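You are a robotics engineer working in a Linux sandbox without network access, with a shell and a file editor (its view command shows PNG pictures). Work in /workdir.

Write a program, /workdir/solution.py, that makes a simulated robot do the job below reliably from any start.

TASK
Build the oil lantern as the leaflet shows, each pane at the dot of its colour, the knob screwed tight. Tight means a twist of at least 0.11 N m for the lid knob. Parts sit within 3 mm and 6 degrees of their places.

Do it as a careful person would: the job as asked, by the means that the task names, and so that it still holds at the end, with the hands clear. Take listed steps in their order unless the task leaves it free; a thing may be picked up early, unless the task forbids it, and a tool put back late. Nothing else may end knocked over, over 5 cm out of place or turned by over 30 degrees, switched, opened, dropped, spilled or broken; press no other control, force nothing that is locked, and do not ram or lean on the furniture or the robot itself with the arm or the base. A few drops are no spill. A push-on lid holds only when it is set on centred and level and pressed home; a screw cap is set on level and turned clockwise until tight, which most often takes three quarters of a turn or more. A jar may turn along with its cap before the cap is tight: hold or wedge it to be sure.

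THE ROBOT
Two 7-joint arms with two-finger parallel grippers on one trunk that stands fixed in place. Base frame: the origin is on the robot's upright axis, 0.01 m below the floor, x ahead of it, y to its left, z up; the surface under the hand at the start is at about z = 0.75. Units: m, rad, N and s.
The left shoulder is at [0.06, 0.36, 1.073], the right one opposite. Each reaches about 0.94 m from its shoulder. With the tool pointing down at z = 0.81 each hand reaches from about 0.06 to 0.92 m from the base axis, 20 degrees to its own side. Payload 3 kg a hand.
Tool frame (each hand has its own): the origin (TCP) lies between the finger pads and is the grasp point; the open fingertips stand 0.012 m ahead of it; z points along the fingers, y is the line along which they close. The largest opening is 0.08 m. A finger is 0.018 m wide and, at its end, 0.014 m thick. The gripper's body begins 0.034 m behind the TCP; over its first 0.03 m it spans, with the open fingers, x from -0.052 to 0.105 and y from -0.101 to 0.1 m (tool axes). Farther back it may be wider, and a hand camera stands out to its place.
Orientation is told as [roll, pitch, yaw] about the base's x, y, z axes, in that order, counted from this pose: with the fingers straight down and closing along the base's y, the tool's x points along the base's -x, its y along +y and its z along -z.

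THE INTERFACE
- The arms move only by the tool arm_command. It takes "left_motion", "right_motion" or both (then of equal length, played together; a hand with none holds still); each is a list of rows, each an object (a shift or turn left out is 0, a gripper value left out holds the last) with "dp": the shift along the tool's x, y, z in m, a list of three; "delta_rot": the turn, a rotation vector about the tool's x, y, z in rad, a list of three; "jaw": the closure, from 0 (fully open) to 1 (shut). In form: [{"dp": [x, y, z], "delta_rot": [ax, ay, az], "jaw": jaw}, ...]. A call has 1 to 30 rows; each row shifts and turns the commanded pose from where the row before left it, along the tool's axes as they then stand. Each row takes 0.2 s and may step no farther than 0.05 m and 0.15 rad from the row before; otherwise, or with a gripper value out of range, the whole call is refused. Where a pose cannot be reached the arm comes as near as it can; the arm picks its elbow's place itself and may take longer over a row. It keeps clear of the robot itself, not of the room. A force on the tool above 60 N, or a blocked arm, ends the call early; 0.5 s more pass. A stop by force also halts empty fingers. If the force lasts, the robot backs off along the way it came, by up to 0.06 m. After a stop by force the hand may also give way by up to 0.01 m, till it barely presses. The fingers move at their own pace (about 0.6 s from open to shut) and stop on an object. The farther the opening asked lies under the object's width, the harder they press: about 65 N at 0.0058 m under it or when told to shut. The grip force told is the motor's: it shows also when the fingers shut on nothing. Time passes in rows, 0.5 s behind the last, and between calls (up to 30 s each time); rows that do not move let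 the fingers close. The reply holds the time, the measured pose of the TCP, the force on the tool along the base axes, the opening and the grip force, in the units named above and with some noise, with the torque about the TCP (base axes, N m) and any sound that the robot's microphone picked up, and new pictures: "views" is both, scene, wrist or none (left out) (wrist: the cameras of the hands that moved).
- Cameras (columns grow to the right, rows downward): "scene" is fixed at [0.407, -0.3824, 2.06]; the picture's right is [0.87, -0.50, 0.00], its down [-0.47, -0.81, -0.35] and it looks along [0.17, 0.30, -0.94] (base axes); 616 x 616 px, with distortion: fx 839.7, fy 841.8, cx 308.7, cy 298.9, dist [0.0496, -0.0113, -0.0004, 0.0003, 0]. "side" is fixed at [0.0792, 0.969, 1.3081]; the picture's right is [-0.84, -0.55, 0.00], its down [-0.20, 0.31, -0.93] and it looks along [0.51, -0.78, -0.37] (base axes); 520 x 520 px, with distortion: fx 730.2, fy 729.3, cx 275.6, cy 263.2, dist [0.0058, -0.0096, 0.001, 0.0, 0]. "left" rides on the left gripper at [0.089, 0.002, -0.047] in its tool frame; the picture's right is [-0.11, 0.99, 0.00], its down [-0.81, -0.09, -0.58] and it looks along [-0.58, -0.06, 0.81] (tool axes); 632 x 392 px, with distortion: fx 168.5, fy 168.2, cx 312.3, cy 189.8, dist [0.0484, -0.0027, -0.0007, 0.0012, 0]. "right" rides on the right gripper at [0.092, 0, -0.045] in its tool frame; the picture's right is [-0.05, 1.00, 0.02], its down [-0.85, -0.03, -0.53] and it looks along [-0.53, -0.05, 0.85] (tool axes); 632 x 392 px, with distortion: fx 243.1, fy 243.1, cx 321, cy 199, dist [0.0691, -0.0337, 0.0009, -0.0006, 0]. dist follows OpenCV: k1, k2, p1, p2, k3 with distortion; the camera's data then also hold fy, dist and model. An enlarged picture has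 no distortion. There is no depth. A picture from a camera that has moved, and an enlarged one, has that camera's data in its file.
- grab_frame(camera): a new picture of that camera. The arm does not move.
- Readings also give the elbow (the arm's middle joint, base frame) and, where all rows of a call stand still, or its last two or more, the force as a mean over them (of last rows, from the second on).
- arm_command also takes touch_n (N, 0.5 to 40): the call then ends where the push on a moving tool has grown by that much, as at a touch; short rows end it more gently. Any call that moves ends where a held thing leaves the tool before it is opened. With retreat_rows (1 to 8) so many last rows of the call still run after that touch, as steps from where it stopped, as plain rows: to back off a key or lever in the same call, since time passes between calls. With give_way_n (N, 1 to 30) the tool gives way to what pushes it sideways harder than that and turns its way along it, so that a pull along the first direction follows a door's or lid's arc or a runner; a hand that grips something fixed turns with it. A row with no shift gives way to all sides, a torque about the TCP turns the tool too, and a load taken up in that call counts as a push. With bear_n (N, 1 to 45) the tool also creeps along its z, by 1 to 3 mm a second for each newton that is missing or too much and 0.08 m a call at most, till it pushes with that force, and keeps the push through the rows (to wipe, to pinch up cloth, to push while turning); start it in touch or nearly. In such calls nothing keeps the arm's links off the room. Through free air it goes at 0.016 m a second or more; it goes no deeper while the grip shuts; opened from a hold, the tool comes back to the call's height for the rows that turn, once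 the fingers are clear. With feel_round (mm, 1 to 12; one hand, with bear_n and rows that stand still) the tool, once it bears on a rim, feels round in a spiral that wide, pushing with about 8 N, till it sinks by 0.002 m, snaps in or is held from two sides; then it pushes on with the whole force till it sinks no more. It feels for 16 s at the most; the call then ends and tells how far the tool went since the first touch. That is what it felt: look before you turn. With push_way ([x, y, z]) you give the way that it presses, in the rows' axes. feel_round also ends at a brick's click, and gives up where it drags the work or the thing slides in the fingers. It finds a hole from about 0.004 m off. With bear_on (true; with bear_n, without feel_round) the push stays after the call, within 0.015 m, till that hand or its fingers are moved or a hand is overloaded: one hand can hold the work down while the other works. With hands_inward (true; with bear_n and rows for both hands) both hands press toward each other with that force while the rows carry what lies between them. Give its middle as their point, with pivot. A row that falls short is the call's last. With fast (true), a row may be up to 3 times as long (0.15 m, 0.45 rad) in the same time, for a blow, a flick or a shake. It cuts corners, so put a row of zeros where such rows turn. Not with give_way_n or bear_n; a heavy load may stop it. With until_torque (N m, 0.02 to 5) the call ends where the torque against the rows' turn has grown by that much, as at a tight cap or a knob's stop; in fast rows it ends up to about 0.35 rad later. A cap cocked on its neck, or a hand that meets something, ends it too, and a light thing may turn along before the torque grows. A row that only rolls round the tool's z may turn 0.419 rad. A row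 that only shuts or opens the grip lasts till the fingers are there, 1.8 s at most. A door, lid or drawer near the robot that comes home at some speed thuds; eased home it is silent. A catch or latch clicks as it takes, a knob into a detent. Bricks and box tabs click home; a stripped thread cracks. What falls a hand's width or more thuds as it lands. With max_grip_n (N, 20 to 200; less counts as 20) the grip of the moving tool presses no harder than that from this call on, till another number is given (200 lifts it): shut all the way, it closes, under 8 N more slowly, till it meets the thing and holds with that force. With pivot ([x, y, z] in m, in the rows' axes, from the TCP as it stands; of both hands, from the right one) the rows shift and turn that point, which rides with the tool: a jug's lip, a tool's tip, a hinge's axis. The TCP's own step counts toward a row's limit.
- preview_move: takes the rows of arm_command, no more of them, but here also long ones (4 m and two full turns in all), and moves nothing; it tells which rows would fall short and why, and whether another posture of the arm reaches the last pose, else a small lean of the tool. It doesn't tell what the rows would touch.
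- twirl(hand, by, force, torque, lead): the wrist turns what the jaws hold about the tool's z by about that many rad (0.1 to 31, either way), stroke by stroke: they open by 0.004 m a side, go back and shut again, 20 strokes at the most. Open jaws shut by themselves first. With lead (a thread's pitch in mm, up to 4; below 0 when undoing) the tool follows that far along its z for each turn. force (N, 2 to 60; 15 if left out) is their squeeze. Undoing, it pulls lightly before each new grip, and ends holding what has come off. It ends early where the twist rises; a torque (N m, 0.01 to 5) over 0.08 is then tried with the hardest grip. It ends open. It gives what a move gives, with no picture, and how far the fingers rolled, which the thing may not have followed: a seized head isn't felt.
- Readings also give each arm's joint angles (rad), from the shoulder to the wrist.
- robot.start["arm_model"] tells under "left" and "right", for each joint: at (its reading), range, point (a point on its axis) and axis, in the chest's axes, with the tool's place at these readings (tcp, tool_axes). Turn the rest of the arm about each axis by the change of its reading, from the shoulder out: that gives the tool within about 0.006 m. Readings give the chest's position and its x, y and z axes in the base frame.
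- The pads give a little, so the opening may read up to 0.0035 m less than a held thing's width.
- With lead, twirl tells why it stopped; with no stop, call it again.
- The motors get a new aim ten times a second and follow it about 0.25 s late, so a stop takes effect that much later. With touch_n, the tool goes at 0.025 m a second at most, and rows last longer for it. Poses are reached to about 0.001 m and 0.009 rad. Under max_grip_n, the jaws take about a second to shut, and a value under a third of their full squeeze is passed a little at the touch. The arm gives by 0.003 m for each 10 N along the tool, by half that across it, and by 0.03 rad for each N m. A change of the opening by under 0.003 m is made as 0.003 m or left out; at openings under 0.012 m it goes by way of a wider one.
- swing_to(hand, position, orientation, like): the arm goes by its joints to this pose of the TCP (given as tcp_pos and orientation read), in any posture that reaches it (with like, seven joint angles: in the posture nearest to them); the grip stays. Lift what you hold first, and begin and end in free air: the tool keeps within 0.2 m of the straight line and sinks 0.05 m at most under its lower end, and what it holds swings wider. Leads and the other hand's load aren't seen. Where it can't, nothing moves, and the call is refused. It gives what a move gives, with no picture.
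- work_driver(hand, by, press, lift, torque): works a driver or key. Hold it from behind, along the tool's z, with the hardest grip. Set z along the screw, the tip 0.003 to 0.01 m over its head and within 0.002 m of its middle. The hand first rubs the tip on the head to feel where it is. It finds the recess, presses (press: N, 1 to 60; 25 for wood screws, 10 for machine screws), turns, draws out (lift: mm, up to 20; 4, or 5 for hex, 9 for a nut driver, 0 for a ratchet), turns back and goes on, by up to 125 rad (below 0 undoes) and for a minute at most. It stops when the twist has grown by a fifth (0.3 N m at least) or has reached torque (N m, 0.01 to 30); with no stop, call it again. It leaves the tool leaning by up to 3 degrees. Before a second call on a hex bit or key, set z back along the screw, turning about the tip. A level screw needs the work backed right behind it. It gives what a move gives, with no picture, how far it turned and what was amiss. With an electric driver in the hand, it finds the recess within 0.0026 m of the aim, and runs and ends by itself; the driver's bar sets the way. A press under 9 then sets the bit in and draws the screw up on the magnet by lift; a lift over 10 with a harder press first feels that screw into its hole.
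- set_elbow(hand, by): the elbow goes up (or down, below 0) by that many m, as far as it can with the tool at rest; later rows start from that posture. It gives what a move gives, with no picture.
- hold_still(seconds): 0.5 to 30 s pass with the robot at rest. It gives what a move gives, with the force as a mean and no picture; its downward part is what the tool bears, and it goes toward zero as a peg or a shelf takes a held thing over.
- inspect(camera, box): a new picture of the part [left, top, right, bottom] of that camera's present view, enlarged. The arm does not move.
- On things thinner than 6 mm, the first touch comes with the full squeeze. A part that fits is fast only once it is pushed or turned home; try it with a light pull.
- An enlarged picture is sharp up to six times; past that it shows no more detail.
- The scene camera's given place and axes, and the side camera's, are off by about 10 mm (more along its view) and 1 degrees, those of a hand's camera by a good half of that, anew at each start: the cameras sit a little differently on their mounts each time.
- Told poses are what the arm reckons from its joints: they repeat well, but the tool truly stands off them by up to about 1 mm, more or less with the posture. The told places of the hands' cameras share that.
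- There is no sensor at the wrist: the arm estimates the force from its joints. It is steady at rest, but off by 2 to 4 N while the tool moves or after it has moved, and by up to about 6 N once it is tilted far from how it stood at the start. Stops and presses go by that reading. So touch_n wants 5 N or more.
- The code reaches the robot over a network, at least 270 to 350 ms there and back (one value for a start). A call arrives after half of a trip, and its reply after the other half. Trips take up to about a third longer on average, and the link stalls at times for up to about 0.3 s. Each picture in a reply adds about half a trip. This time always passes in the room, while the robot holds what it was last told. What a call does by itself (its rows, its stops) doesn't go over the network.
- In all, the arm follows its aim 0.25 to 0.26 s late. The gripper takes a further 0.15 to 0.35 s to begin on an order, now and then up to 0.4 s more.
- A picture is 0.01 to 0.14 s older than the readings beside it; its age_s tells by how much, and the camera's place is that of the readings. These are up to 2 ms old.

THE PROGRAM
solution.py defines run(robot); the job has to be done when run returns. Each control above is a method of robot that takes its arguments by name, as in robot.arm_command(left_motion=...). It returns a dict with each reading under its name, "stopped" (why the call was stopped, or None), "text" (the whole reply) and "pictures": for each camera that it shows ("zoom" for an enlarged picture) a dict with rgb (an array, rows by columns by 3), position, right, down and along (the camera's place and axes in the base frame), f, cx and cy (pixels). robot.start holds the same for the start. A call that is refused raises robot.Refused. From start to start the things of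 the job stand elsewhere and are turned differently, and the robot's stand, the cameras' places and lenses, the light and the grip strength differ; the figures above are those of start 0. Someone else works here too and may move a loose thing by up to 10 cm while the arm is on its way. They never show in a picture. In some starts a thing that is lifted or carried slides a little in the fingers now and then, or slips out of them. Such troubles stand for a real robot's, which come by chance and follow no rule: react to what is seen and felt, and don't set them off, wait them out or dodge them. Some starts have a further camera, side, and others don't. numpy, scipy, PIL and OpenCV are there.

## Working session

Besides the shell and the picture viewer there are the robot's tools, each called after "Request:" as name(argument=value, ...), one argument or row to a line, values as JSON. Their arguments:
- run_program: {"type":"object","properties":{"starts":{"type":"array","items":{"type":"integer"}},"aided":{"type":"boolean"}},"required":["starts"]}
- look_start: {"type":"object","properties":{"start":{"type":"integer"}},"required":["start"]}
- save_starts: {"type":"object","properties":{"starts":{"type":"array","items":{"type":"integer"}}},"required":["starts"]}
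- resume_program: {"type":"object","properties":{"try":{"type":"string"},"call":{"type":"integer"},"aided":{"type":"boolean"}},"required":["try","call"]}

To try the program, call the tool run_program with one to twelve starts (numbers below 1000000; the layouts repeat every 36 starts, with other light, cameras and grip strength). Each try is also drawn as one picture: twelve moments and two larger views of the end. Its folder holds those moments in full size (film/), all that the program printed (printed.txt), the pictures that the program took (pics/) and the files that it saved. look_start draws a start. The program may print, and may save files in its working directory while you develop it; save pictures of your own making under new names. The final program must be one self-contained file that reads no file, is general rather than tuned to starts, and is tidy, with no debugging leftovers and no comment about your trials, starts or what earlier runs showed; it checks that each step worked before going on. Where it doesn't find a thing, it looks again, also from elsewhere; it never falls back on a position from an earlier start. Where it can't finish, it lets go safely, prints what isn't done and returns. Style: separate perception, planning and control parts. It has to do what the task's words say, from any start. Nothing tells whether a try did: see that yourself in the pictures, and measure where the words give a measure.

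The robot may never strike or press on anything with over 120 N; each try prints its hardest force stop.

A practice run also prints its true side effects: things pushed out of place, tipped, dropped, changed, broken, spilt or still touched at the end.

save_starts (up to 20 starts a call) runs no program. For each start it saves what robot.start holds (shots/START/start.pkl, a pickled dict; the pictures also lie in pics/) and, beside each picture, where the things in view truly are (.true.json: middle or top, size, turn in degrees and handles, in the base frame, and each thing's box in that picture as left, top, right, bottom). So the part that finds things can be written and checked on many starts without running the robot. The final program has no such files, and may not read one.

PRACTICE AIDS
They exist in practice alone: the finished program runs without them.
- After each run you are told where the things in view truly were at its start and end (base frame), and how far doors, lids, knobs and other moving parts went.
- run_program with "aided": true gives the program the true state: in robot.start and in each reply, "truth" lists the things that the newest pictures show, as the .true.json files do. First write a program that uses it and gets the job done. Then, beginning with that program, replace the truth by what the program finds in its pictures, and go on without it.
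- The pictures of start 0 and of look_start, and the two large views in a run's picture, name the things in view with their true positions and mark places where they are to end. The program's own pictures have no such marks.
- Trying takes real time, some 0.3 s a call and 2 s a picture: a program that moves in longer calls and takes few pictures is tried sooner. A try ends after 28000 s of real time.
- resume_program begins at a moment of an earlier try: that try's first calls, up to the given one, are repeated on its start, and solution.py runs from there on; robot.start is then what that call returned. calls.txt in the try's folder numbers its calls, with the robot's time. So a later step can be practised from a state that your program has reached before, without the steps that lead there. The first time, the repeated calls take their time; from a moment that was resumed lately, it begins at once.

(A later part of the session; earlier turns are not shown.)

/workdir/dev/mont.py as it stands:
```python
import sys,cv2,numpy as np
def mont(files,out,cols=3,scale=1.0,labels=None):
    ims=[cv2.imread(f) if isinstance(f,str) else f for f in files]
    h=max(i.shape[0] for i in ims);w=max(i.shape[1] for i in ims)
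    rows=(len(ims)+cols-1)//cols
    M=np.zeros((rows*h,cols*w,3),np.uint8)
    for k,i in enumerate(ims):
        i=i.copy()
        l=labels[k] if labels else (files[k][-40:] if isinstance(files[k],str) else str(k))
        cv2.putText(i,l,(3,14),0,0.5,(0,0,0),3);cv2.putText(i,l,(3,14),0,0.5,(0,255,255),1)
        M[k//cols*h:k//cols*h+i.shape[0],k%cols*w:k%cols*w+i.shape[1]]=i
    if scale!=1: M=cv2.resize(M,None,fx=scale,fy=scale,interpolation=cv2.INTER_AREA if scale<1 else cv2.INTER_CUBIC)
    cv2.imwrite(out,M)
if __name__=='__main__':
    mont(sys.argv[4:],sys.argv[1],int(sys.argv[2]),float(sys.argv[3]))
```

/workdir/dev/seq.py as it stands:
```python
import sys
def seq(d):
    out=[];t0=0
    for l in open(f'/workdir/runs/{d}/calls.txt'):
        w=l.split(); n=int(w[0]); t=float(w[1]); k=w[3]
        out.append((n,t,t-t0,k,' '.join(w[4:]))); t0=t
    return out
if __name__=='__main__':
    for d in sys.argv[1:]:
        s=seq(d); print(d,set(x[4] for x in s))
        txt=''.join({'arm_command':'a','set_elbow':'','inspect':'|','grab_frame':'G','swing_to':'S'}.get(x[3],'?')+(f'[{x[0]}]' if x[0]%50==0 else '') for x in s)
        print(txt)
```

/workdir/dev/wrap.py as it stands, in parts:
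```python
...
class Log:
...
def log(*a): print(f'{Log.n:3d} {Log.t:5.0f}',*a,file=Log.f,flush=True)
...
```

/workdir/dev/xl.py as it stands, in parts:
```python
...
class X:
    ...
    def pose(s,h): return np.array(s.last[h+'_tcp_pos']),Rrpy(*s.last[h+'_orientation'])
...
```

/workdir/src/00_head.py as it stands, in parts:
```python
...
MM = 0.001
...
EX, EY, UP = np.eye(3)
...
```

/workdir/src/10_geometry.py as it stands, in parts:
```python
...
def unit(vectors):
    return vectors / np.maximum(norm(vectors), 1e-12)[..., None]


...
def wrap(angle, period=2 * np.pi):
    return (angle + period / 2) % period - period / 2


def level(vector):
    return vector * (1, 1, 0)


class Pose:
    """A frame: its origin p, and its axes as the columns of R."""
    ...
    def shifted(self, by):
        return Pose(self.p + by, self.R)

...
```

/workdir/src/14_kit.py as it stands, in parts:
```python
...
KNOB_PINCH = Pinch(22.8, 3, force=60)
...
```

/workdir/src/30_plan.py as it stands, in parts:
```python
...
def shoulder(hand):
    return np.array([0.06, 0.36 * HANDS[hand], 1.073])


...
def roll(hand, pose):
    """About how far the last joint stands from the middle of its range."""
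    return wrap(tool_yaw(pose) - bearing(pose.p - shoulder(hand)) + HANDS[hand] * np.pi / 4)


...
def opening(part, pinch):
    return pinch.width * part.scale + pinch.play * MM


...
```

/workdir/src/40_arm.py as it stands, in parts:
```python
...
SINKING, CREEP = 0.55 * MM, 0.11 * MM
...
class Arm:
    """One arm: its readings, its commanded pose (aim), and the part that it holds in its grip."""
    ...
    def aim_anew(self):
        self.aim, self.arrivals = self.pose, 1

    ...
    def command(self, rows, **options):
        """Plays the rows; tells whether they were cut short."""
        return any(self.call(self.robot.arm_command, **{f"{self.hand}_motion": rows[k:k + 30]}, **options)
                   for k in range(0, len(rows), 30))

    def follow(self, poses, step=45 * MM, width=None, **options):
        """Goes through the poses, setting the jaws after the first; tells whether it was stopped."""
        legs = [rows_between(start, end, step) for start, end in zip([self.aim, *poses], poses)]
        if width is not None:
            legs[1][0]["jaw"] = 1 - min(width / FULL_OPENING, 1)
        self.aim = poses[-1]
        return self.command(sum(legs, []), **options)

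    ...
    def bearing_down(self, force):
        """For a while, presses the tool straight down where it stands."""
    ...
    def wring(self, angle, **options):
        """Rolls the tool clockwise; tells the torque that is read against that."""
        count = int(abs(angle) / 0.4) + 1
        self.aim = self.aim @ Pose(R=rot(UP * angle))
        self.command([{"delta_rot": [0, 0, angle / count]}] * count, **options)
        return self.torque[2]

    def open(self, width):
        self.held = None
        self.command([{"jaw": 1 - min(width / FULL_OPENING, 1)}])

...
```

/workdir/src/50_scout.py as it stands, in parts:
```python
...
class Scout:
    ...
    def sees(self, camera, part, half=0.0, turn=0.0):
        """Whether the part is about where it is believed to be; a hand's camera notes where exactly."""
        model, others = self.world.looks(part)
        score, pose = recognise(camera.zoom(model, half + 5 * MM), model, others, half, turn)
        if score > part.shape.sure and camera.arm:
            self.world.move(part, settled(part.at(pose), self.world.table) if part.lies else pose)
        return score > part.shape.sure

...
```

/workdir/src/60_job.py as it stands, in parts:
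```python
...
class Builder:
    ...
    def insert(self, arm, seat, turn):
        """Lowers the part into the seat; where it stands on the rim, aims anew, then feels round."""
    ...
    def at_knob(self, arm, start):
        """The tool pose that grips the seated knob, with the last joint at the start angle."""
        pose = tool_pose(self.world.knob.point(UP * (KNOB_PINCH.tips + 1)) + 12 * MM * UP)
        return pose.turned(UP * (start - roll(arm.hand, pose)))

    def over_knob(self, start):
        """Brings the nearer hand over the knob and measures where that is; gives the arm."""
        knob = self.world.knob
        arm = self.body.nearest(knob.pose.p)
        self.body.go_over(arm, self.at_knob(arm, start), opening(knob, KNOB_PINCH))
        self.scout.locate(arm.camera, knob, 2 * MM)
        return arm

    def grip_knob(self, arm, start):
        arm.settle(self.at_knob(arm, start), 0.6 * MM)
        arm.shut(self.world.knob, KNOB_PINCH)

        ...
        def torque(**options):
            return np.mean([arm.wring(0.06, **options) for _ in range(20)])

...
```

```bash
cd /workdir; for r in 058_start508 058_start32; do grep -A26 "PLAN crown" runs/$r/log.txt | cut -c1-230 | head -32; echo; done; grep -h -i "60 N\|above\|backed\|overload" runs/0[345]*/log.txt | cut -c1-300 | head -20;  grep -l -i "60 N\|above\|backed\|overload" runs/0[345]*/log.txt
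```

```text
525  1043 PLAN crown left cost 1.4 w37.6 tilt 8 roll -0.2 at [ 0.498 -0.343  0.739] -> base 0.1s
529  1060   #219 see crown 0.94 d[ 0.3 -0.9 -0.1] r[ 0.  -0.  -0.1] true[ 0.9 -0.1  0.1] 0.1s
530  1066    reached [-0.4 -0.2 -0.9] [0.3 0.1 0.1]
531  1066   #220 see crown 0.96 d[-0.2 -0.1 -0.3] r[ 0. -0. -0.] true[ 0.6 -0.2 -0.2] 0.1s
532  1068    settle [-0.1 -0.  -0.8] [ 0.4 -0.   0.2]
533  1070    reached [ 0.4 -0.  -0. ] [-0.1  0.3  0.1]
534  1072    shut crown 37.9
537  1077   #221 see base 0.78 d[ 0.6 -0.2  0.1] r[ 0.  -0.  -0.1]  0.2s
538  1077   #222 held crown 0.85 d[-0.3  0.2 -0. ] r[-0.1 -0.1  0.2] true[ 0.5 -0.2 -0.7] 0.3s
539  1081    reached [-0.5  0.4 -0.3] [-0.1 -0.1  0.2]
540  1081   #223 see base 0.83 d[0.1 0.3 0.1] r[ 0.  -0.   0.1]  0.1s
541  1081   #224 held crown 0.85 d[-0.2  0.1  0. ] r[ 0.1 -0.   0. ] true[ 0.2  0.1 -0.3] 0.4s
544  1086    settle [-1.4 -0.  -0.4] [-0.  -0.2  0.2]
545  1089    ! left [0.6044, -0.0723, 0.849] [0.0, -0.9, -0.4] 0.0378 stopped in row 11 (left hand): touch
545  1089    touched [0.1 0.4 2.8] [-0.  -0.2  0.2]
546  1090    settle [ 0.   0.  -0.3] [-0.  -0.2  0.2]
549  1093   #225 see base 0.82 d[ 0.1 -0.3  0.1] r[ 0.  -0.   0.1]  0.1s
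550  1093   #226 see crown 0.88 d[-0.3  0.7 -0. ] r[ 0.1 -0.1  0.1] true[0.3 0.4 0.1] 0.0s
550  1093 PLACED crown [-0.3  0.7 -0. ] base
550  1093 ---
550  1093 PLAN bowl left cost 0.0 w54.1 tilt 0 roll 0.4 at [0.493 0.153 0.739] -> crown 0.0s
552  1098   #227 see bowl 0.84 d[ 1.1  0.6 -0.1] r[ 0.  0. -0.]  0.1s
553  1104    reached [ 0.8 -0.4  0.5] [ 0.1  0.1 -0.2]
554  1104   #228 see bowl 0.81 d[-0.1 -0.2 -0.1] r[-0. -0.  0.]  0.1s
555  1106    settle [0.9 0.  0.6] [ 0.1  0.1 -0.2]
556  1108    reached [-0.2  0.  -0.5] [ 0.1  0.1 -0.2]
557  1110    shut bowl 53.7

544  1069 PLAN crown right cost 0.8 w37.6 tilt 0 roll 0.3 at [ 0.564 -0.303  0.739] -> base 0.1s
546  1074   #224 see crown 0.86 d[-0.3 -0.  -0.2] r[-0. -0.  0.] true[ 0.3 -0.3  0.1] 0.1s
547  1080    reached [-0.  -0.1 -0.2] [-0.1  0.2 -0. ]
548  1080   #225 see crown 0.93 d[ 0.3 -0.5 -0.2] r[ 0.  0. -0.] true[ 0.7 -0.8 -0.1] 0.1s
549  1082    settle [-0.4  0.3 -0.1] [-0.1  0.2  0. ]
550  1083    reached [ 0.3  0.1 -0.2] [-0.1  0.3  0. ]
551  1085    shut crown 37.8
554  1090   #226 see base 0.84 d[0.2 0.3 0.1] r[-0.   0.  -0.1]  0.1s
555  1090   #227 held crown 0.89 d[-0.3 -0.4 -0. ] r[ 0.1 -0.  -0.1] true[ 0.1 -0.5 -0.6] 0.3s
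556  1093    reached [ 0.1 -0.2 -0.3] [-0.1  0.1  0.2]
557  1093   #228 see base 0.86 d[-0.1 -0.   0. ] r[0.  0.  0.1]  0.1s
558  1093   #229 held crown 0.85 d[-0.1 -0.   0. ] r[-0.  0.  0.] true[ 0.4 -0.8 -0.6] 0.3s
559  1095    settle [ 0.  -0.1  0.2] [-0.1  0.1  0.2]
560  1098    reached [ 0.3 -0.2  2.1] [ 0.1 -0.   0.2]
561  1099    settle [ 0.1  0.  -0.2] [0.  0.  0.2]
564  1102   #230 see base 0.88 d[0.1 0.3 0. ] r[0. 0. 0.]  0.1s
565  1102   #231 see crown 0.89 d[ 0.1 -0.2 -0.8] r[-0.1  0.1  0.3] true[-0.4 -0.5 -0.7] 0.1s
565  1102 PLACED crown [ 0.1 -0.2 -0.8] base
565  1102 ---
565  1102 PLAN bowl left cost 0.4 w54.1 tilt 0 roll 0.1 at [0.503 0.324 0.739] -> crown 0.1s
568  1114   #232 see bowl 0.79 d[ 0.2  0.5 -0.1] r[0. 0. 0.]  0.1s
569  1119    reached [ 0.5  0.3 -1.4] [-0.2  0.1  0.2]
570  1119   #233 see bowl 0.81 d[ 0.2 -0.1 -0.2] r[-0.  0. -0.]  0.1s
571  1121    settle [ 0.2  0.3 -1.2] [-0.2  0.1  0.2]
572  1122    reached [-0.1  0.1 -1.1] [-0.3  0.2  0.2]
573  1124    shut bowl 53.1
576  1131   #234 see base 0.83 d[-0.9 -0.5  0. ] r[-0.  -0.  -0.2]  0.1s
```

```bash
cd /workdir; ls runs/057_start508/pics | awk -F_ '$1>=0' | sed -n '1,3p'; cat dev/pics.py; python dev/pics.py 054_start32 636 672
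```

```text
000_left.json
000_left.png
000_right.json
"""pics.py run t0 t1 [cols scale]: montage of the program's pictures between two calls"""
import sys,glob,re,cv2,numpy as np
d=f'/workdir/runs/{sys.argv[1]}';a,b=int(sys.argv[2]),int(sys.argv[3]);cols=int(sys.argv[4]) if len(sys.argv)>4 else 5;W=1500//cols;H=W*392//632
C=[l.split() for l in open(d+'/calls.txt')];C=[int(c[0]) for c in C if c[3] in('inspect','grab_frame')]
F=sorted(glob.glob(d+'/pics/*.png'),key=lambda f:int(f.split('/')[-1].split('_')[0]));F=F[len(F)-len(C):];ims=[]
for c,f in zip(C,F):
    if a<=c<=b:
        im=cv2.imread(f);k=min(W/im.shape[1],H/im.shape[0]);im=cv2.resize(im,None,fx=k,fy=k,interpolation=cv2.INTER_AREA)[:H,:W];o=np.zeros((H,W,3),np.uint8);o[:im.shape[0],:im.shape[1]]=im;cv2.putText(o,str(c),(3,16),0,.55,(0,255,255),2);ims.append(o)
while len(ims)%cols: ims.append(0*ims[0])
cv2.imwrite('/tmp/a.png',np.vstack([np.hstack(ims[k:k+cols]) for k in range(0,len(ims),cols)]))
```

View /tmp/a.png

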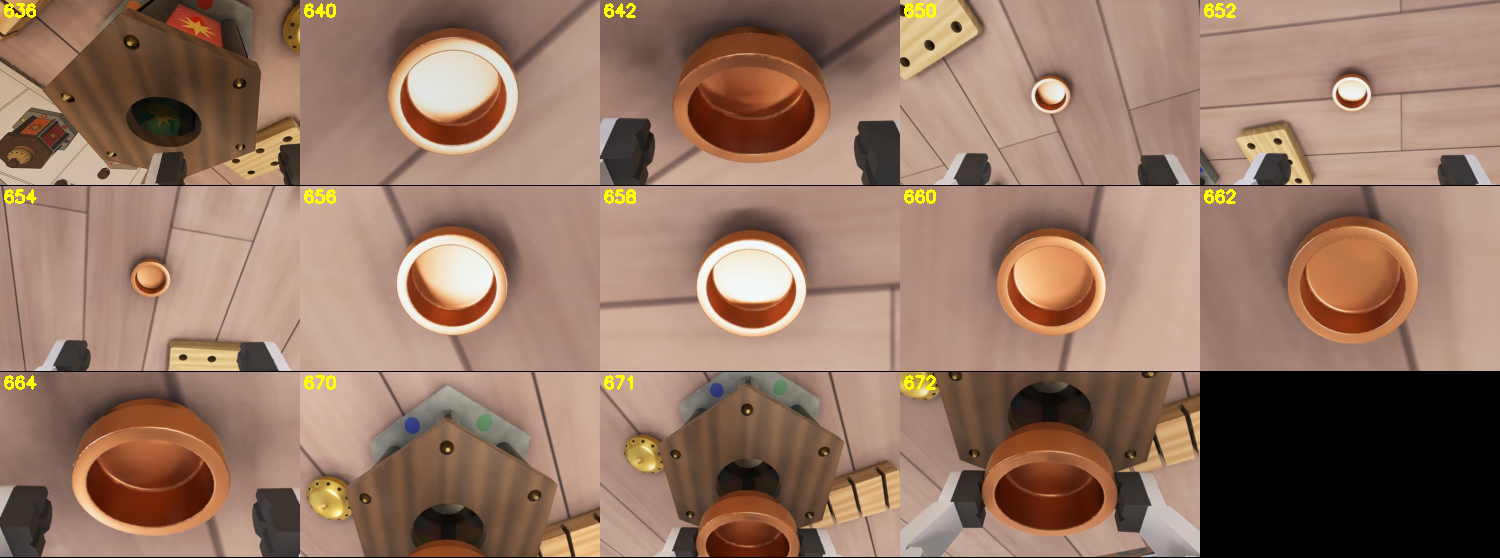

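```bash
cd /workdir; cat runs/*/log.txt | grep -o "stopped[^:]*:.*" | sed 's/[0-9.]\+/N/g; s/left/H/g; s/right/H/g' | cut -c1-160 | sort | uniq -c | sort -rn | head -20; rm -rf runs/058*/ov; cat > solution.py <<'F'
def run(robot):
    print(robot.start["text"])
F
```

```text
    576 stopped in row N (H hand): touch
     21 stopped in row N (H hand): it sank and bears again, or is held from two sides; the commanded pose is now the measured one
     17 stopped in row N (H hand): the held thing H the tool; the commanded pose is now the measured one
      1 stopped in row N (H hand): the force on the tool passed its limit at N N (the readings are from after the stop); the commanded pose is now the measured one
```

Request:
resume_program(
  try="057_start508",
  call=526,
  aided=true,
)

```text
start 508: the program ran to its end; ended at 978 s after 0 calls; force stops 0; side effects: none; picture: runs/059_start508/film.png
truly, at the start (base frame, m): grooved post middle [0.64, 0.15, 0.798], turned -158.0 degrees; grooved post middle [0.63, 0.102, 0.798], turned -31.0 degrees; grooved post middle [0.686, 0.141, 0.798], turned 62.0 degrees; grooved post middle [0.676, 0.093, 0.798], turned 169.0 degrees; grooved post middle [0.732, 0.132, 0.798], turned -171.0 degrees; grooved post middle [0.722, 0.084, 0.798], turned 84.0 degrees; red pane middle [0.623, -0.267, 0.783], turned -127.0 degrees; orange pane middle [0.569, -0.227, 0.783], turned -127.0 degrees; yellow pane middle [0.516, -0.187, 0.783], turned 53.0 degrees; green pane middle [0.542, -0.207, 0.783], turned -127.0 degrees; blue pane middle [0.596, -0.247, 0.783], turned -127.0 degrees; purple pane middle [0.65, -0.287, 0.783], turned 53.0 degrees; drip dish middle [0.801, 0.047, 0.746], turned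 -101.0 degrees; candle cup middle [0.685, 0.204, 0.75], turned 24.0 degrees; votive candle middle [0.8, -0.356, 0.755], turned 47.0 degrees; lantern crown middle [0.497, -0.344, 0.744], turned -115.0 degrees
truly, at the end (base frame, m): grooved post middle [0.693, -0.11, 0.795], turned -34.0 degrees; grooved post middle [0.697, -0.052, 0.795], turned 25.0 degrees; grooved post middle [0.592, -0.102, 0.795], turned -35.0 degrees; grooved post middle [0.65, -0.019, 0.795], turned -155.0 degrees; grooved post middle [0.597, -0.044, 0.795], turned 145.0 degrees; grooved post middle [0.64, -0.135, 0.795], turned 26.0 degrees; red pane middle [0.624, -0.032, 0.794], turned -155.0 degrees; orange pane middle [0.595, -0.073, 0.794], turned -95.0 degrees; yellow pane middle [0.616, -0.119, 0.794], turned 145.0 degrees; green pane middle [0.667, -0.123, 0.794], turned -154.0 degrees; blue pane middle [0.696, -0.081, 0.794], turned -95.0 degrees; purple pane middle [0.673, -0.035, 0.794], turned 145.0 degrees; drip dish middle [0.646, -0.077, 0.757], turned 119.0 degrees; candle cup middle [0.646, -0.077, 0.765], turned -11.0 degrees; votive candle middle [0.646, -0.077, 0.774], turned 146.0 degrees; lantern crown middle [0.485, -0.339, 0.744], turned -118.0 degrees
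time_s: 977.9
left_tcp_pos: [0.4592, -0.3239, 0.8838]
left_orientation: [0.002, -0.133, -2.016]
left_ft_force: [-0.6, -0.7, -0.3]
left_wrist_torque: [0.02, 0.02, 0.06]
left_width: 0.0
left_grasp_force: 35.7
left_joint angles: [0.771, 1.026, 0.429, 1.049, -0.291, 1.054, -0.888]
left_elbow: [0.258, 0.1201, 1.1718]
right_tcp_pos: [0.291, -0.5308, 1.05]
right_orientation: [-0.002, -0.002, -0.497]
right_ft_force: [-1.0, -0.3, 1.0]
right_wrist_torque: [0.06, -0.01, 0.06]
right_width: 0.0168
right_grasp_force: 0.1
right_joint angles: [-0.529, -0.859, -0.105, 2.857, -0.089, 1.141, -0.061]
right_elbow: [-0.1051, -0.2741, 1.342]
left joints allow a turn about the tool's z of: [2.967, -3.142]
chest position: [-0.0001, 0.0001, 1.0732]
chest axes: [[1.0, 0.0, 0.0], [0.0, 1.0, -0.0001], [0.0, 0.0001, 1.0]]
stopped in row 4 (left hand): the held thing left the tool; the commanded pose is now the measured one
```

Request:
resume_program(
  try="057_start767",
  call=829,
  aided=true,
)

```text
start 767: the program ran to its end; ended at 1450 s after 0 calls; force stops 1, the hardest at 60 N; side effects: ol knob is still touched; picture: runs/060_start767/film.png
truly, at the start (base frame, m): grooved post middle [0.708, 0.334, 0.803], turned 99.0 degrees; grooved post middle [0.71, 0.284, 0.803], turned -94.0 degrees; grooved post middle [0.757, 0.335, 0.803], turned -55.0 degrees; grooved post middle [0.758, 0.285, 0.803], turned -149.0 degrees; grooved post middle [0.805, 0.336, 0.803], turned -120.0 degrees; grooved post middle [0.806, 0.286, 0.803], turned -37.0 degrees; red pane middle [0.621, -0.037, 0.787], turned -122.0 degrees; orange pane middle [0.591, -0.018, 0.787], turned 58.0 degrees; yellow pane middle [0.68, -0.074, 0.787], turned 58.0 degrees; green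 pane middle [0.709, -0.093, 0.787], turned 57.0 degrees; blue pane middle [0.65, -0.056, 0.787], turned 58.0 degrees; purple pane middle [0.738, -0.112, 0.787], turned 58.0 degrees; drip dish middle [0.799, -0.322, 0.749], turned 68.0 degrees; candle cup middle [0.478, 0.116, 0.753], turned -7.0 degrees; votive candle middle [0.487, -0.007, 0.758], turned -98.0 degrees; lantern crown middle [0.526, -0.19, 0.746], turned -11.0 degrees
truly, at the end (base frame, m): grooved post middle [0.774, -0.008, 0.799], turned 52.0 degrees; grooved post middle [0.731, 0.104, 0.8], turned -128.0 degrees; grooved post middle [0.715, 0.002, 0.799], turned -128.0 degrees; grooved post middle [0.694, 0.058, 0.799], turned -68.0 degrees; grooved post middle [0.812, 0.038, 0.8], turned -8.0 degrees; grooved post middle [0.791, 0.095, 0.8], turned -68.0 degrees; red pane middle [0.712, 0.081, 0.798], turned -130.0 degrees; orange pane middle [0.704, 0.03, 0.799], turned 111.0 degrees; yellow pane middle [0.745, -0.003, 0.798], turned -10.0 degrees; green pane middle [0.793, 0.015, 0.799], turned 50.0 degrees; blue pane middle [0.802, 0.067, 0.8], turned -69.0 degrees; purple pane middle [0.761, 0.099, 0.799], turned -9.0 degrees; drip dish middle [0.752, 0.051, 0.76], turned 165.0 degrees; candle cup middle [0.752, 0.051, 0.768], turned -20.0 degrees; votive candle middle [0.752, 0.051, 0.777], turned -151.0 degrees; lantern crown middle [0.753, 0.045, 0.847], turned 50.0 degrees
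time_s: 1449.7
left_tcp_pos: [0.7562, 0.0453, 0.8964]
left_orientation: [0.011, 0.007, -2.421]
left_ft_force: [-0.4, 6.8, 12.3]
left_wrist_torque: [-0.43, -0.04, -0.19]
left_width: 0.023
left_grasp_force: 42.1
left_joint angles: [0.147, 0.934, 0.44, 1.168, -0.394, 1.108, -1.824]
left_elbow: [0.3501, 0.2821, 1.2008]
right_tcp_pos: [0.2877, -0.5292, 1.0495]
right_orientation: [0.0, -0.002, -0.499]
right_ft_force: [1.0, -0.8, -2.2]
right_wrist_torque: [0.05, 0.05, -0.03]
right_width: 0.017
right_grasp_force: 0.1
right_joint angles: [-0.457, -0.88, -0.176, 2.864, -0.148, 1.154, -0.01]
right_elbow: [-0.1178, -0.2879, 1.3372]
left joints allow a turn about the tool's z of: [1.92, -4.189]
chest position: [-0.0002, 0.0002, 1.073]
chest axes: [[1.0, 0.0, 0.0003], [0.0, 1.0, -0.0001], [-0.0003, 0.0001, 1.0]]
stops so far: 1, the hardest at 60 N
```

```bash
cd /workdir; cp dev/solution_057.py solution.py
```

```text
(no output)
```

```bash
cd /workdir; f=$(grep -l "passed its limit" runs/*/log.txt); echo $f; grep -B8 -A14 "passed its limit" $f | cut -c1-330; echo; ls runs/058_start767/snap | sort -n | tail -4; ls runs/058_start508/snap | sort -n | tail -4;  ls runs/058_start32/snap | sort -n | tail -4; tail -42 runs/058_start508/log.txt | cut -c1-260
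```

```text
runs/022_start2/log.txt
 89   210 ---
 89   210 PLAN dish left cost 0.0 w52.1 tilt 0 roll -0.3 at [0.587 0.399 0.742] -> base 0.1s
 91   216   #44 see dish 0.85 d[-0.  -1.  -0.2] r[ 0. -0.  0.] true[-0.2 -0.4  2.5] 0.1s
 93   219   #45 see dish 0.84 d[-0.1 -0.5 -0.2] r[ 0. -0. -0.] true[-0.3 -0.9  2.3] 0.1s
 97   224 TROUBLE settle the left hand falls short
 97   224 ---
 97   224 PLAN dish left cost 0.0 w52.1 tilt 0 roll -0.3 at [0.587 0.397 0.742] -> base 0.2s
 99   226   #46 see dish 0.87 d[ 0.2  0.5 -0.3] r[ 0. -0.  0.] true[-0.1 -0.4  2. ] 0.1s
100   229    ! left [0.5865, 0.3973, 0.7824] [0.7, -0.9, 0.3] 0.0692 stops so far: 1, the hardest at 60 N stopped in row 6 (left hand): the force on the tool passed its limit at 60 N (the readings are from after the stop); the commanded pose is now the measured one
100   229 TROUBLE advance the left hand met something on its way
100   229 ---
100   229 PLAN dish left cost 0.0 w52.1 tilt 0 roll -0.3 at [0.587 0.398 0.742] -> base 0.1s
101   231    ! left [0.5878, 0.3982, 0.8849] [-0.3, -1.4, -0.7] 0.0692 stops so far: 1, the hardest at 60 N
102   231   #47 see dish 0.85 d[ 0.1 -0.3 -0.1] r[ 0. -0. -0.] true[-0.1 -0.7  1.9] 0.1s
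103   234    ! left [0.5881, 0.3986, 0.7801] [1.1, -0.1, 8.6] 0.0692 stops so far: 1, the hardest at 60 N
104   234   #48 see dish 0.83 d[ 0.1 -0.5  0.2] r[-0. -0. -0.] true[ 0.1 -1.2  2.1] 0.1s
105   235    ! left [0.5886, 0.396, 0.7787] [0.2, -1.6, 16.3] 0.0692 stops so far: 1, the hardest at 60 N
106   236    ! left [0.5886, 0.3968, 0.7781] [1.3, -1.4, 27.7] 0.0692 stops so far: 1, the hardest at 60 N
107   237    ! left [0.5888, 0.3962, 0.7787] [0.3, -2.3, 36.7] 0.0692 stops so far: 1, the hardest at 60 N
108   238    ! left [0.5885, 0.3971, 0.7778] [1.4, -4.0, 46.4] 0.0692 stops so far: 1, the hardest at 60 N
108   238 TROUBLE settle the left hand falls short
108   238 ---
108   238 PLAN dish left cost 0.0 w52.1 tilt 0 roll -0.6 at [0.587 0.397 0.742] -> base 0.1s

716.pkl
740.pkl
972.pkl
981.pkl
601.pkl
625.pkl
809.pkl
820.pkl
614.pkl
641.pkl
772.pkl
783.pkl
683  1317    wring 4.6 {'bear_n': 15} [ 0.648 -0.076  0.889] -0.1
686  1323    wring -4.6 {} [ 0.648 -0.075  0.887] -0.04
687  1323   #269 see lid 0.93 d[0.6 0.1 0.1] r[0.  0.1 6.7]  0.2s
688  1323   #270 see knob 0.86 d[ 0.1 -0.1 -0.5] r[ 0.  -0.1  0. ]  0.1s
689  1326    settle [-0.1 -0.2 -0.3] [-0.1 -0.  -0.2]
690  1327    shut knob 22.5
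693  1335    wring 4.6 {'bear_n': 15} [ 0.649 -0.076  0.889] 0.09
696  1341    wring -4.6 {} [ 0.651 -0.076  0.885] -0.13
697  1341   #271 see lid 0.91 d[-3.3 -1.   0. ] r[-0.1  0.  -9. ]  0.2s
698  1341   #272 see knob 0.90 d[-0.6 -0.1 -0.5] r[-0.  0. -0.]  0.1s
700  1345    settle [-0.4  0.1 -0.4] [ 0.1  0.2 -0.3]
701  1346    shut knob 22.1
704  1354    wring 4.6 {'bear_n': 15} [ 0.646 -0.077  0.889] 0.17
707  1360    wring -4.6 {} [ 0.646 -0.077  0.885] -0.08
708  1360   #273 see lid 0.93 d[ 1.8  0.4 -0. ] r[-0.   0.1  1.7]  0.2s
709  1360   #274 see knob 0.89 d[-0.1 -0.   0. ] r[-0.  0.  0.]  0.1s
710  1362    settle [-0.1 -0.1 -0.1] [-0.2  0.2 -0.7]
711  1364    shut knob 22.1
714  1370    wring 2.3 {'bear_n': 30} [ 0.648 -0.077  0.889] 0.01
0.05 0.07 0.03 0.06 0.01 0.01 0.2 0.1 0.02 0.11 0.13 0.11 0.2 0.21 0.19 0.14 0.14 0.08 0.17 0.1 737  1396    wring -1.2 {} [ 0.648 -0.076  0.884] -0.15
-0.11 -0.13 -0.11 0.01 0.01 0.04 -0.04 -0.08 0.01 -0.08 -0.19 -0.03 -0.08 -0.06 -0.02 -0.07 0.04 -0.14 -0.19 -0.04 758  1419    wring -3.5 {} [ 0.648 -0.076  0.884] -0.1
759  1419   #275 see lid 0.93 d[1.  0.4 0. ] r[0.  0.1 7.2]  0.2s
760  1419   #276 see knob 0.91 d[ 0.1 -0.1 -0.1] r[-0. -0. -0.]  0.1s
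761  1422    settle [-0.   0.  -0.1] [ 0.1  0.1 -0.3]
762  1423    shut knob 22.5
765  1429    wring 2.3 {'bear_n': 37} [ 0.649 -0.077  0.889] 0.27
0.23 0.07 0.04 0.12 0.3 0.31 0.25 0.35 0.12 0.17 0.13 0.19 0.19 0.31 0.2 0.19 0.21 0.25 0.15 0.21 788  1456    wring -1.2 {} [ 0.65  -0.076  0.882] 0.03
0.0 790  1459    ! right [0.6499, -0.0762, 0.8834] [-1.6, -1.4, 1.2] 0.0339 stopped in row 1 (right hand): the held thing left the tool; the commanded pose is now the measured one
-0.03 -0.06 -0.09 -0.19 -0.08 -0.06 -0.18 -0.04 0.02 -0.04 -0.01 -0.11 -0.07 -0.13 -0.13 -0.1 -0.12 -0.13 -0.03 809  1480    wring -3.5 {} [ 0.65  -0.076  0.883] -0.14
809  1480 ---
811  1487   #277 see base 0.72 d[ 0.9  0.5 -0. ] r[ 0.   0.  -0.2]  0.1s
812  1487   #278 see lid 0.88 d[ 0.1 -0.9 -0.2] r[-0.1 -0.1 11. ]  0.1s
813  1487   #279 see knob 0.90 d[-0.5 -0.5 -0. ] r[ 0. -0. -0.]  0.1s
816  1492    settle [-0.1 -0.5 -0.7] [ 0.1 -0.1 -0.1]
817  1493    shut knob 22.1
818  1494    settle [-0.2 -0.4 -0.1] [ 0.1 -0.1 -0.1]
820  1497 ---
822  1499   #280 see base 0.72 d[-0.1 -0.2 -0. ] r[ 0.  0. -0.]  0.1s
823  1499   #281 see lid 0.89 d[-3.1 -0.1 -0.2] r[-0.1 -0.  -0.1]  0.1s
824  1499   #282 see knob 0.88 d[ 0.  0. -0.] r[0. 0. 0.]  0.1s
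825  1507 END
825  1507 real 2284 cpu 141
```

```bash
cd /workdir; python - <<'F'
import sys; sys.path.insert(0,'dev')
from seq import seq
for d,a,b in (('057_start508',651,831),('054_start32',746,890)):
    print(d,' '.join((f"\n{x[0]}:" if x[3][0]=='i' else f"{x[2]:.1f}") for x in seq(d) if a<=x[0]<=b))
F
```

```text
057_start508 1.5 1.4 1.9 1.8 4.2 1.2 1.8 3.3 
659: 
660: 1.3 1.0 1.1 1.4 1.8 1.9 4.2 1.3 1.8 3.3 
671: 
672: 1.3 1.5 1.8 1.8 4.3 1.3 1.6 3.2 
681: 
682: 1.3 1.4 1.9 1.8 4.2 1.2 1.8 3.3 
691: 
692: 1.3 1.0 1.4 1.8 1.9 4.1 1.3 1.8 3.2 
702: 
703: 1.3 1.4 1.9 1.8 4.3 1.2 1.7 3.2 
712: 
713: 1.4 1.0 1.0 1.5 1.8 1.8 4.1 1.2 1.9 3.2 
724: 
725: 1.3 1.0 1.5 1.8 1.8 2.5 1.0 1.1 1.2 1.0 1.0 1.1 1.1 1.0 1.0 1.1 1.0 1.2 1.1 1.0 1.0 1.0 1.1 1.0 1.0 1.1 1.6 1.7 1.6 1.0 1.1 1.0 1.0 1.0 1.1 1.0 1.0 1.0 1.1 1.0 1.1 1.0 1.0 1.1 1.0 1.0 1.0 1.1 1.0 2.6 
776: 
777: 1.4 1.2 1.8 1.8 2.5 1.0 1.2 1.0 1.0 1.0 1.0 1.2 1.0 1.1 1.0 1.0 1.1 1.0 1.2 1.2 1.0 1.1 1.0 1.1 1.0 1.0 2.5 1.9 1.7 1.1 1.0 1.1 1.0 1.0 1.1 1.0 1.0 1.1 1.0 1.0 1.1 1.0 1.0 1.0 1.1 1.0 1.0 1.1 2.6 5.4 
828: 
829: 
830: 6.3
054_start32 1.6 1.0 1.0 1.4 1.8 1.7 4.1 1.4 1.8 3.2 
756: 
757: 1.2 1.0 1.4 1.8 1.8 4.0 1.4 1.1 3.3 
767: 
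768: 1.2 1.4 1.7 1.8 4.0 1.2 1.2 3.2 
777: 
778: 1.2 1.1 1.4 1.8 1.8 4.1 1.2 1.4 3.2 
788: 
789: 1.2 0.9 1.0 1.6 1.8 1.8 4.0 1.2 1.6 3.2 
800: 
801: 1.2 1.4 1.8 1.8 4.0 1.4 1.6 3.2 
810: 
811: 1.2 1.2 1.8 1.8 4.0 1.2 1.8 3.2 
820: 
821: 1.2 1.0 1.0 1.3 1.8 1.8 2.4 1.0 1.0 1.0 1.0 0.9 1.0 1.0 1.0 1.0 0.9 1.0 1.0 1.0 1.0 0.9 1.0 1.0 1.0 1.0 1.0 1.6 1.7 1.6 1.0 1.0 1.0 0.9 1.0 1.0 1.0 1.0 1.0 0.9 1.0 1.0 1.0 1.0 1.0 0.9 1.0 1.0 1.0 1.0 2.5 6.5 
874: 
875: 
876: 1.6 1.3 1.0 1.2 1.6 1.6 
883: 
884: 
885: 6.4
```

```bash
cd /workdir; cat > dev/rel.py <<'F'
import wrap, lib as L
from lib import *
from wrap import log, Log
def install():
    f=L.Arm.note
    def note(a,reply,astray):
        f(a,reply,astray); a.force=np.array(reply[a.hand+'_ft_force'])
        print('      .',Log.n,round(reply['time_s'],1),((a.pose.p-Log.ref)/MM).round(1),a.force,a.torque[2],round(float(a.width)/MM,1),file=Log.f,flush=True)
    L.Arm.note=note
def press(arm,place,before,force):
    shift=CREEP*(before-force)*unit(level(place-shoulder(arm.hand)))
    for _ in range(2):
        arm.command([{"dp":(shift@arm.aim.R/4).tolist()}]*4+[{}],bear_n=force)
        arm.aim,shift=arm.aim.shifted(shift),level(place-arm.pose.p)
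def job(b):
    half=2.3;arm=b.over_knob(half);Log.ref=b.at_knob(arm,half).p;install();w=b.world
    for mode,p in (('old',15),('new',15),('old',37),('new',37),('old',45),('new',45)):
        log('==',mode,p);b.grip_knob(arm,half)
        if mode=='old':
            with arm.bearing_down(p):
                arm.wring(half,bear_n=p)
                for _ in range(4): arm.wring(.11,bear_n=p)
                log('release')
        else:
            place=arm.pose.p;press(arm,place,0,p)
            arm.wring(half,bear_n=p)
            for _ in range(4): arm.wring(.11,bear_n=p)
            log('release');press(arm,place,p,5)
            arm.aim=Pose(level(arm.aim.p)+UP*(arm.pose.p[2]-SINKING*5),arm.aim.R)
            arm.follow([Pose(level(place)+UP*arm.pose.p[2],arm.aim.R)],step=4*MM)
        log('open');arm.open(opening(w.knob,KNOB_PINCH))
        arm.wring(roll(arm.hand,arm.aim)-half);arm.aim_anew()
        b.scout.sees(arm.camera,w.lid,4*MM,np.pi);b.scout.sees(arm.camera,w.knob,2*MM)
F
cat > solution.py <<'F'
import sys; sys.path.insert(0,'/workdir/dev')
import wrap, rel
def run(robot): wrap.run(robot,resume=('058_start508',625),job=rel.job)
F
cd dev; python -c "import rel"; grep -n -A3 "^625" ../runs/058_start508/log.txt | cut -c1-150 | tail -8
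```

```text
526:625  1208   #257 see knob 0.77 d[-0.   0.   0.1] r[ 0.  0. -0.]  0.0s
527:625  1208 PLACED knob [-0.   0.   0.1] lid
528:625  1208 ---
529-627  1218    elbow [-0.0919, 0.2579, 1.3439]
530-630  1227   #258 see base 0.79 d[-1.3  0.1 -0.1] r[-0.   0.   0.1]  0.1s
531-631  1227   #259 see lid 0.89 d[ 0.3 -0.1 -0.4] r[ 0.3 -0.1 -0. ]  0.2s
```

Request:
resume_program(
  try="058_start508",
  call=625,
  aided=true,
)

```text
start 508: the program ran to its end; ended at 1342 s after 87 calls; force stops 0; side effects: the hand isn't clear of ol bowl; picture: runs/061_start508/film.png
truly, at the start (base frame, m): grooved post middle [0.64, 0.15, 0.798], turned -158.0 degrees; grooved post middle [0.63, 0.102, 0.798], turned -31.0 degrees; grooved post middle [0.686, 0.141, 0.798], turned 62.0 degrees; grooved post middle [0.676, 0.093, 0.798], turned 169.0 degrees; grooved post middle [0.732, 0.132, 0.798], turned -171.0 degrees; grooved post middle [0.722, 0.084, 0.798], turned 84.0 degrees; red pane middle [0.623, -0.267, 0.783], turned -127.0 degrees; orange pane middle [0.569, -0.227, 0.783], turned -127.0 degrees; yellow pane middle [0.516, -0.187, 0.783], turned 53.0 degrees; green pane middle [0.542, -0.207, 0.783], turned -127.0 degrees; blue pane middle [0.596, -0.247, 0.783], turned -127.0 degrees; purple pane middle [0.65, -0.287, 0.783], turned 53.0 degrees; drip dish middle [0.801, 0.047, 0.746], turned -101.0 degrees; candle cup middle [0.685, 0.204, 0.75], turned 24.0 degrees; votive candle middle [0.8, -0.356, 0.755], turned 47.0 degrees; lantern crown middle [0.497, -0.344, 0.744], turned -115.0 degrees
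truly, at the end (base frame, m): grooved post middle [0.695, -0.11, 0.795], turned -35.0 degrees; grooved post middle [0.699, -0.052, 0.795], turned 25.0 degrees; grooved post middle [0.594, -0.102, 0.795], turned -34.0 degrees; grooved post middle [0.651, -0.019, 0.795], turned -154.0 degrees; grooved post middle [0.599, -0.044, 0.795], turned 145.0 degrees; grooved post middle [0.642, -0.135, 0.795], turned 26.0 degrees; red pane middle [0.626, -0.032, 0.794], turned -153.0 degrees; orange pane middle [0.597, -0.073, 0.794], turned -93.0 degrees; yellow pane middle [0.619, -0.119, 0.794], turned 146.0 degrees; green pane middle [0.669, -0.122, 0.794], turned -154.0 degrees; blue pane middle [0.697, -0.08, 0.794], turned -94.0 degrees; purple pane middle [0.675, -0.036, 0.794], turned 146.0 degrees; drip dish middle [0.647, -0.077, 0.757], turned 119.0 degrees; candle cup middle [0.647, -0.078, 0.765], turned -11.0 degrees; votive candle middle [0.646, -0.077, 0.774], turned 159.0 degrees; lantern crown middle [0.647, -0.077, 0.84], turned -94.0 degrees
```

```bash
cd /workdir; cp dev/solution_057.py solution.py; grep -v "wring\|#\|settle\|shut" runs/061*/log.txt | cut -c1-250
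```

```text
627  1218    elbow [-0.0911, 0.2581, 1.3439]
632  1227 == old 15
      . 633 1230.2 [-0.1  0.6 -0.4] [-0.9 -2.4 -1.2] -0.06 36.7
      . 634 1231.2 [-0.1  0.5 -0.1] [-0.9 -2.3 -1.2] -0.06 36.7
      . 635 1232.6 [-0.1  0.6 -0.1] [-0.9 -2.2 -1.3] -0.06 22.0
      . 636 1234.5 [ 0.1  0.6 -0.9] [ 0.2 -4.  14.9] -0.09 22.0
      . 637 1236.3 [ 0.   0.7 -0.9] [ 0.1 -4.  15. ] -0.09 22.0
      . 638 1239.0 [-0.3  0.4 -2.2] [ 1.7 -1.9 13.3] 0.08 22.0
      . 639 1240.0 [-0.1  0.4 -2.2] [-1.8 -1.2 16.3] -0.07 22.0
      . 640 1241.0 [-0.1  0.4 -2.3] [-0.3 -2.4 13.8] -0.08 21.7
      . 641 1242.1 [-0.1  0.3 -2.3] [-0.9  0.  13.5] 0.07 21.7
      . 642 1243.1 [ 0.   0.4 -2.4] [-1.7 -1.8 15.6] 0.0 21.7
642  1243 release
      . 643 1244.3 [ 0.3  1.3 -2. ] [-0.2 -3.   6. ] -0.01 21.7
643  1244 open
      . 644 1246.0 [ 0.1  1.2 -2.2] [ 1.  -1.3 -1.8] 0.05 36.7
      . 645 1248.2 [-0.6  1.4 -6.2] [-0.4 -1.1 -1.7] -0.05 36.7
647  1248 == new 15
      . 648 1250.6 [ 1.2 -1.2 -0.3] [-0.5 -0.8 -1.4] -0.22 36.7
      . 649 1251.8 [ 0.2 -0.8 -0.3] [-0.4 -1.3 -1.6] -0.25 36.7
      . 650 1253.2 [ 0.1 -0.7 -0.2] [-0.2 -1.3 -1.5] -0.24 22.0
      . 651 1255.1 [ 0.5 -0.6 -0.4] [-0.6 -1.3 13.7] -0.18 22.0
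      . 652 1256.9 [ 0.5 -0.6 -0.4] [-0.4 -1.4 15.5] -0.2 22.0
      . 653 1259.4 [ 0.6 -0.6 -1.3] [-3.6 -3.9 16.4] 0.06 22.0
      . 654 1260.4 [ 0.4 -0.8 -1.4] [-0.5 -1.8 14. ] -0.12 22.0
      . 655 1261.4 [ 0.4 -0.8 -1.5] [-2.3 -3.1 16.1] -0.02 22.0
      . 656 1262.5 [ 0.3 -0.8 -1.6] [-1.2 -1.7 13.1] -0.23 22.0
      . 657 1263.5 [ 0.2 -0.8 -1.7] [ 1.  -3.3 15.1] -0.19 22.0
657  1264 release
      . 658 1265.3 [ 0.2 -0.8 -1.6] [ 1.  -2.8  4.9] -0.19 22.0
      . 659 1267.2 [ 0.2 -0.7 -1.6] [ 0.9 -2.9  4.9] -0.18 22.0
      . 660 1268.2 [ 0.1 -0.6 -1.6] [ 0.4 -2.1  0.5] -0.21 22.0
660  1268 open
      . 661 1269.6 [ 0.1 -0.7 -2.6] [ 1.  -2.4 -1.2] -0.14 36.7
      . 662 1272.0 [ 0.1 -0.3 -3.5] [ 0.2 -1.1 -1.7] 0.0 36.7
664  1272 == old 37
      . 665 1274.5 [ 1.1 -1.  -0.1] [ 0.8 -0.6 -2.3] -0.08 36.7
      . 666 1275.5 [ 0.1 -0.2 -0.5] [ 0.9 -1.1 -2.2] -0.07 36.7
      . 667 1276.9 [ 0.5 -0.7 -0.6] [ 0.6 -1.4 -2.3] -0.04 22.0
      . 668 1278.8 [ 1.  -0.6 -2.2] [-1.7 -3.8 35. ] 0.05 21.7
      . 669 1280.6 [ 1.1 -0.4 -2.3] [-2.3 -4.  37. ] 0.06 21.7
      . 670 1283.0 [ 1.1 -0.8 -5.3] [-4.2 -1.8 37.1] -0.16 22.0
      . 671 1284.1 [ 1.  -0.7 -5.3] [-2.7 -2.1 36.8] -0.02 22.0
      . 672 1285.1 [ 1.1 -0.7 -5.3] [-3.1 -2.4 35.4] -0.23 22.0
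      . 673 1286.1 [ 1.1 -0.6 -5.3] [-3.7 -3.8 38.3] -0.05 22.0
      . 674 1287.2 [ 1.2 -0.5 -5.3] [-2.7 -3.3 37.4] -0.09 22.0
674  1287 release
      . 675 1289.0 [ 1.9 -0.5 -5.2] [-2.8 -0.2 13.7] -0.1 22.0
675  1289 open
      . 676 1290.8 [ 1.9 -0.8 -5.3] [-0.8 -0.9 -0.8] -0.11 37.1
      . 677 1293.6 [  1.2  -1.3 -11.4] [-1.8 -1.3  3.4] 0.03 37.4
679  1294 == new 37
      . 680 1295.9 [ 0.1 -2.1 -2.1] [-0.3 -1.  -2.4] -0.02 36.7
      . 681 1296.9 [ 0.3 -1.9 -0.8] [ 0.2 -1.4 -1.8] -0.07 36.7
      . 682 1298.0 [ 1.1 -1.6 -0.3] [ 1.   0.5 -1.5] -0.09 36.7
      . 683 1299.4 [ 1.2 -1.7 -0.3] [ 1.2  0.5 -1.4] -0.1 22.0
      . 684 1301.2 [ 1.3 -1.2 -2.6] [-0.8 -2.2 35.1] -0.09 21.7
      . 685 1303.0 [ 1.3 -1.2 -2.6] [-0.4 -1.  36.4] -0.09 21.7
      . 686 1305.7 [ 1.  -2.  -5.6] [-3.9 -3.9 33.4] 0.07 22.0
      . 687 1306.7 [ 0.9 -1.9 -5.7] [-3.8 -3.9 34.7] -0.12 22.0
      . 688 1307.8 [ 0.9 -1.9 -5.7] [-3.2 -3.3 37.6] -0.05 22.0
      . 689 1308.8 [ 1.1 -1.8 -5.7] [-4.9 -3.8 36.3] 0.06 22.0
      . 690 1309.8 [ 0.9 -1.7 -5.8] [-3.4 -3.9 37.4] -0.18 22.0
690  1310 release
      . 691 1311.7 [ 1.2 -2.  -5.3] [-0.1 -2.2  6.3] -0.17 22.0
      . 692 1313.5 [ 1.2 -2.  -5.2] [ 0.3 -2.   4.4] -0.17 22.0
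      . 693 1314.5 [ 1.5 -1.7 -5.1] [ 0.1 -2.2  2.2] -0.24 22.0
693  1314 open
      . 694 1316.2 [ 1.3 -1.7 -5.2] [ 0.5 -2.2 -2.2] -0.24 37.1
      . 695 1318.4 [ 1.1 -1.6 -7. ] [-1.5 -1.1 -1.1] -0.11 37.1
697  1318 == old 45
      . 698 1320.8 [ 2.5 -0.8 -0.6] [-0.3 -0.9 -0.8] -0.12 37.1
      . 699 1322.2 [ 2.1 -0.5 -0.1] [-0.6 -1.1 -0.4] -0.17 22.0
      . 700 1324.0 [ 2.2 -0.3 -2.8] [-1.5 -3.5 41.3] 0.0 21.7
      . 701 1325.9 [ 2.3 -0.2 -2.8] [-3.  -4.4 45.4] -0.01 21.7
      . 702 1328.3 [ 2.2 -0.9 -8.3] [-6.7 -5.1 46.5] 0.07 22.4
      . 703 1329.3 [ 1.9 -0.9 -8.4] [-6.  -4.3 45.6] -0.02 22.4
      . 704 1330.4 [ 1.8 -0.9 -8.5] [-6.7 -4.6 43.2] -0.01 22.4
      . 705 1331.4 [ 1.7 -0.9 -8.5] [-5.6 -5.2 43.6] 0.0 22.4
      . 706 1332.4 [ 1.8 -0.6 -8.5] [-5.9 -6.4 44.5] -0.14 22.4
706  1332 release
      . 707 1334.3 [ 4.   0.3 -8.1] [-4.3 -4.6 16.3] -0.17 22.4
707  1334 open
      . 708 1336.5 [ 3.8  0.3 -8. ] [-0.6 -1.8 -2.3] -0.14 36.4
      . 709 1339.3 [  3.9   0.4 -10.4] [-0.3 -0.6 11.4] -0.26 34.7
711  1339 == new 45
      . 712 1342.3 [ 1.3 -1.2 -9.4] [-1.  -2.1 -1.5] -0.01 37.1
712  1342 Traceback (most recent call last):
  File "/workdir/dev/wrap.py", line 100, in run
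    (job or L.Builder.assemble)(b)
    ~~~~~~~~~~~~~~~~~~~~~~~~~~~^^^
  File "/workdir/dev/rel.py", line 18, in job
    log('==',mode,p);b.grip_knob(arm,half)
                     ~~~~~~~~~~~^^^^^^^^^^
  File "/workdir/src/60_job.py", line 232, in grip_knob
    ~~~~~~~~~~^^^^^^^^^^^^^^^^^^^^^^^^^^^^^^^^^^^^
  File "/workdir/dev/wrap.py", line 30, in g
    try: r=f(*a,**k)
           ~^^^^^^^^
    self.move(pose, step=20 * MM)
    ~~~~~~~~~^^^^^^^^^^^^^^^^^^^^
  File "/workdir/src/40_arm.py", line 78, in move
    raise Trouble(f"the {self.hand} hand falls short")
lib.Trouble: the right hand falls short

712  1342 real 553 cpu 4
```

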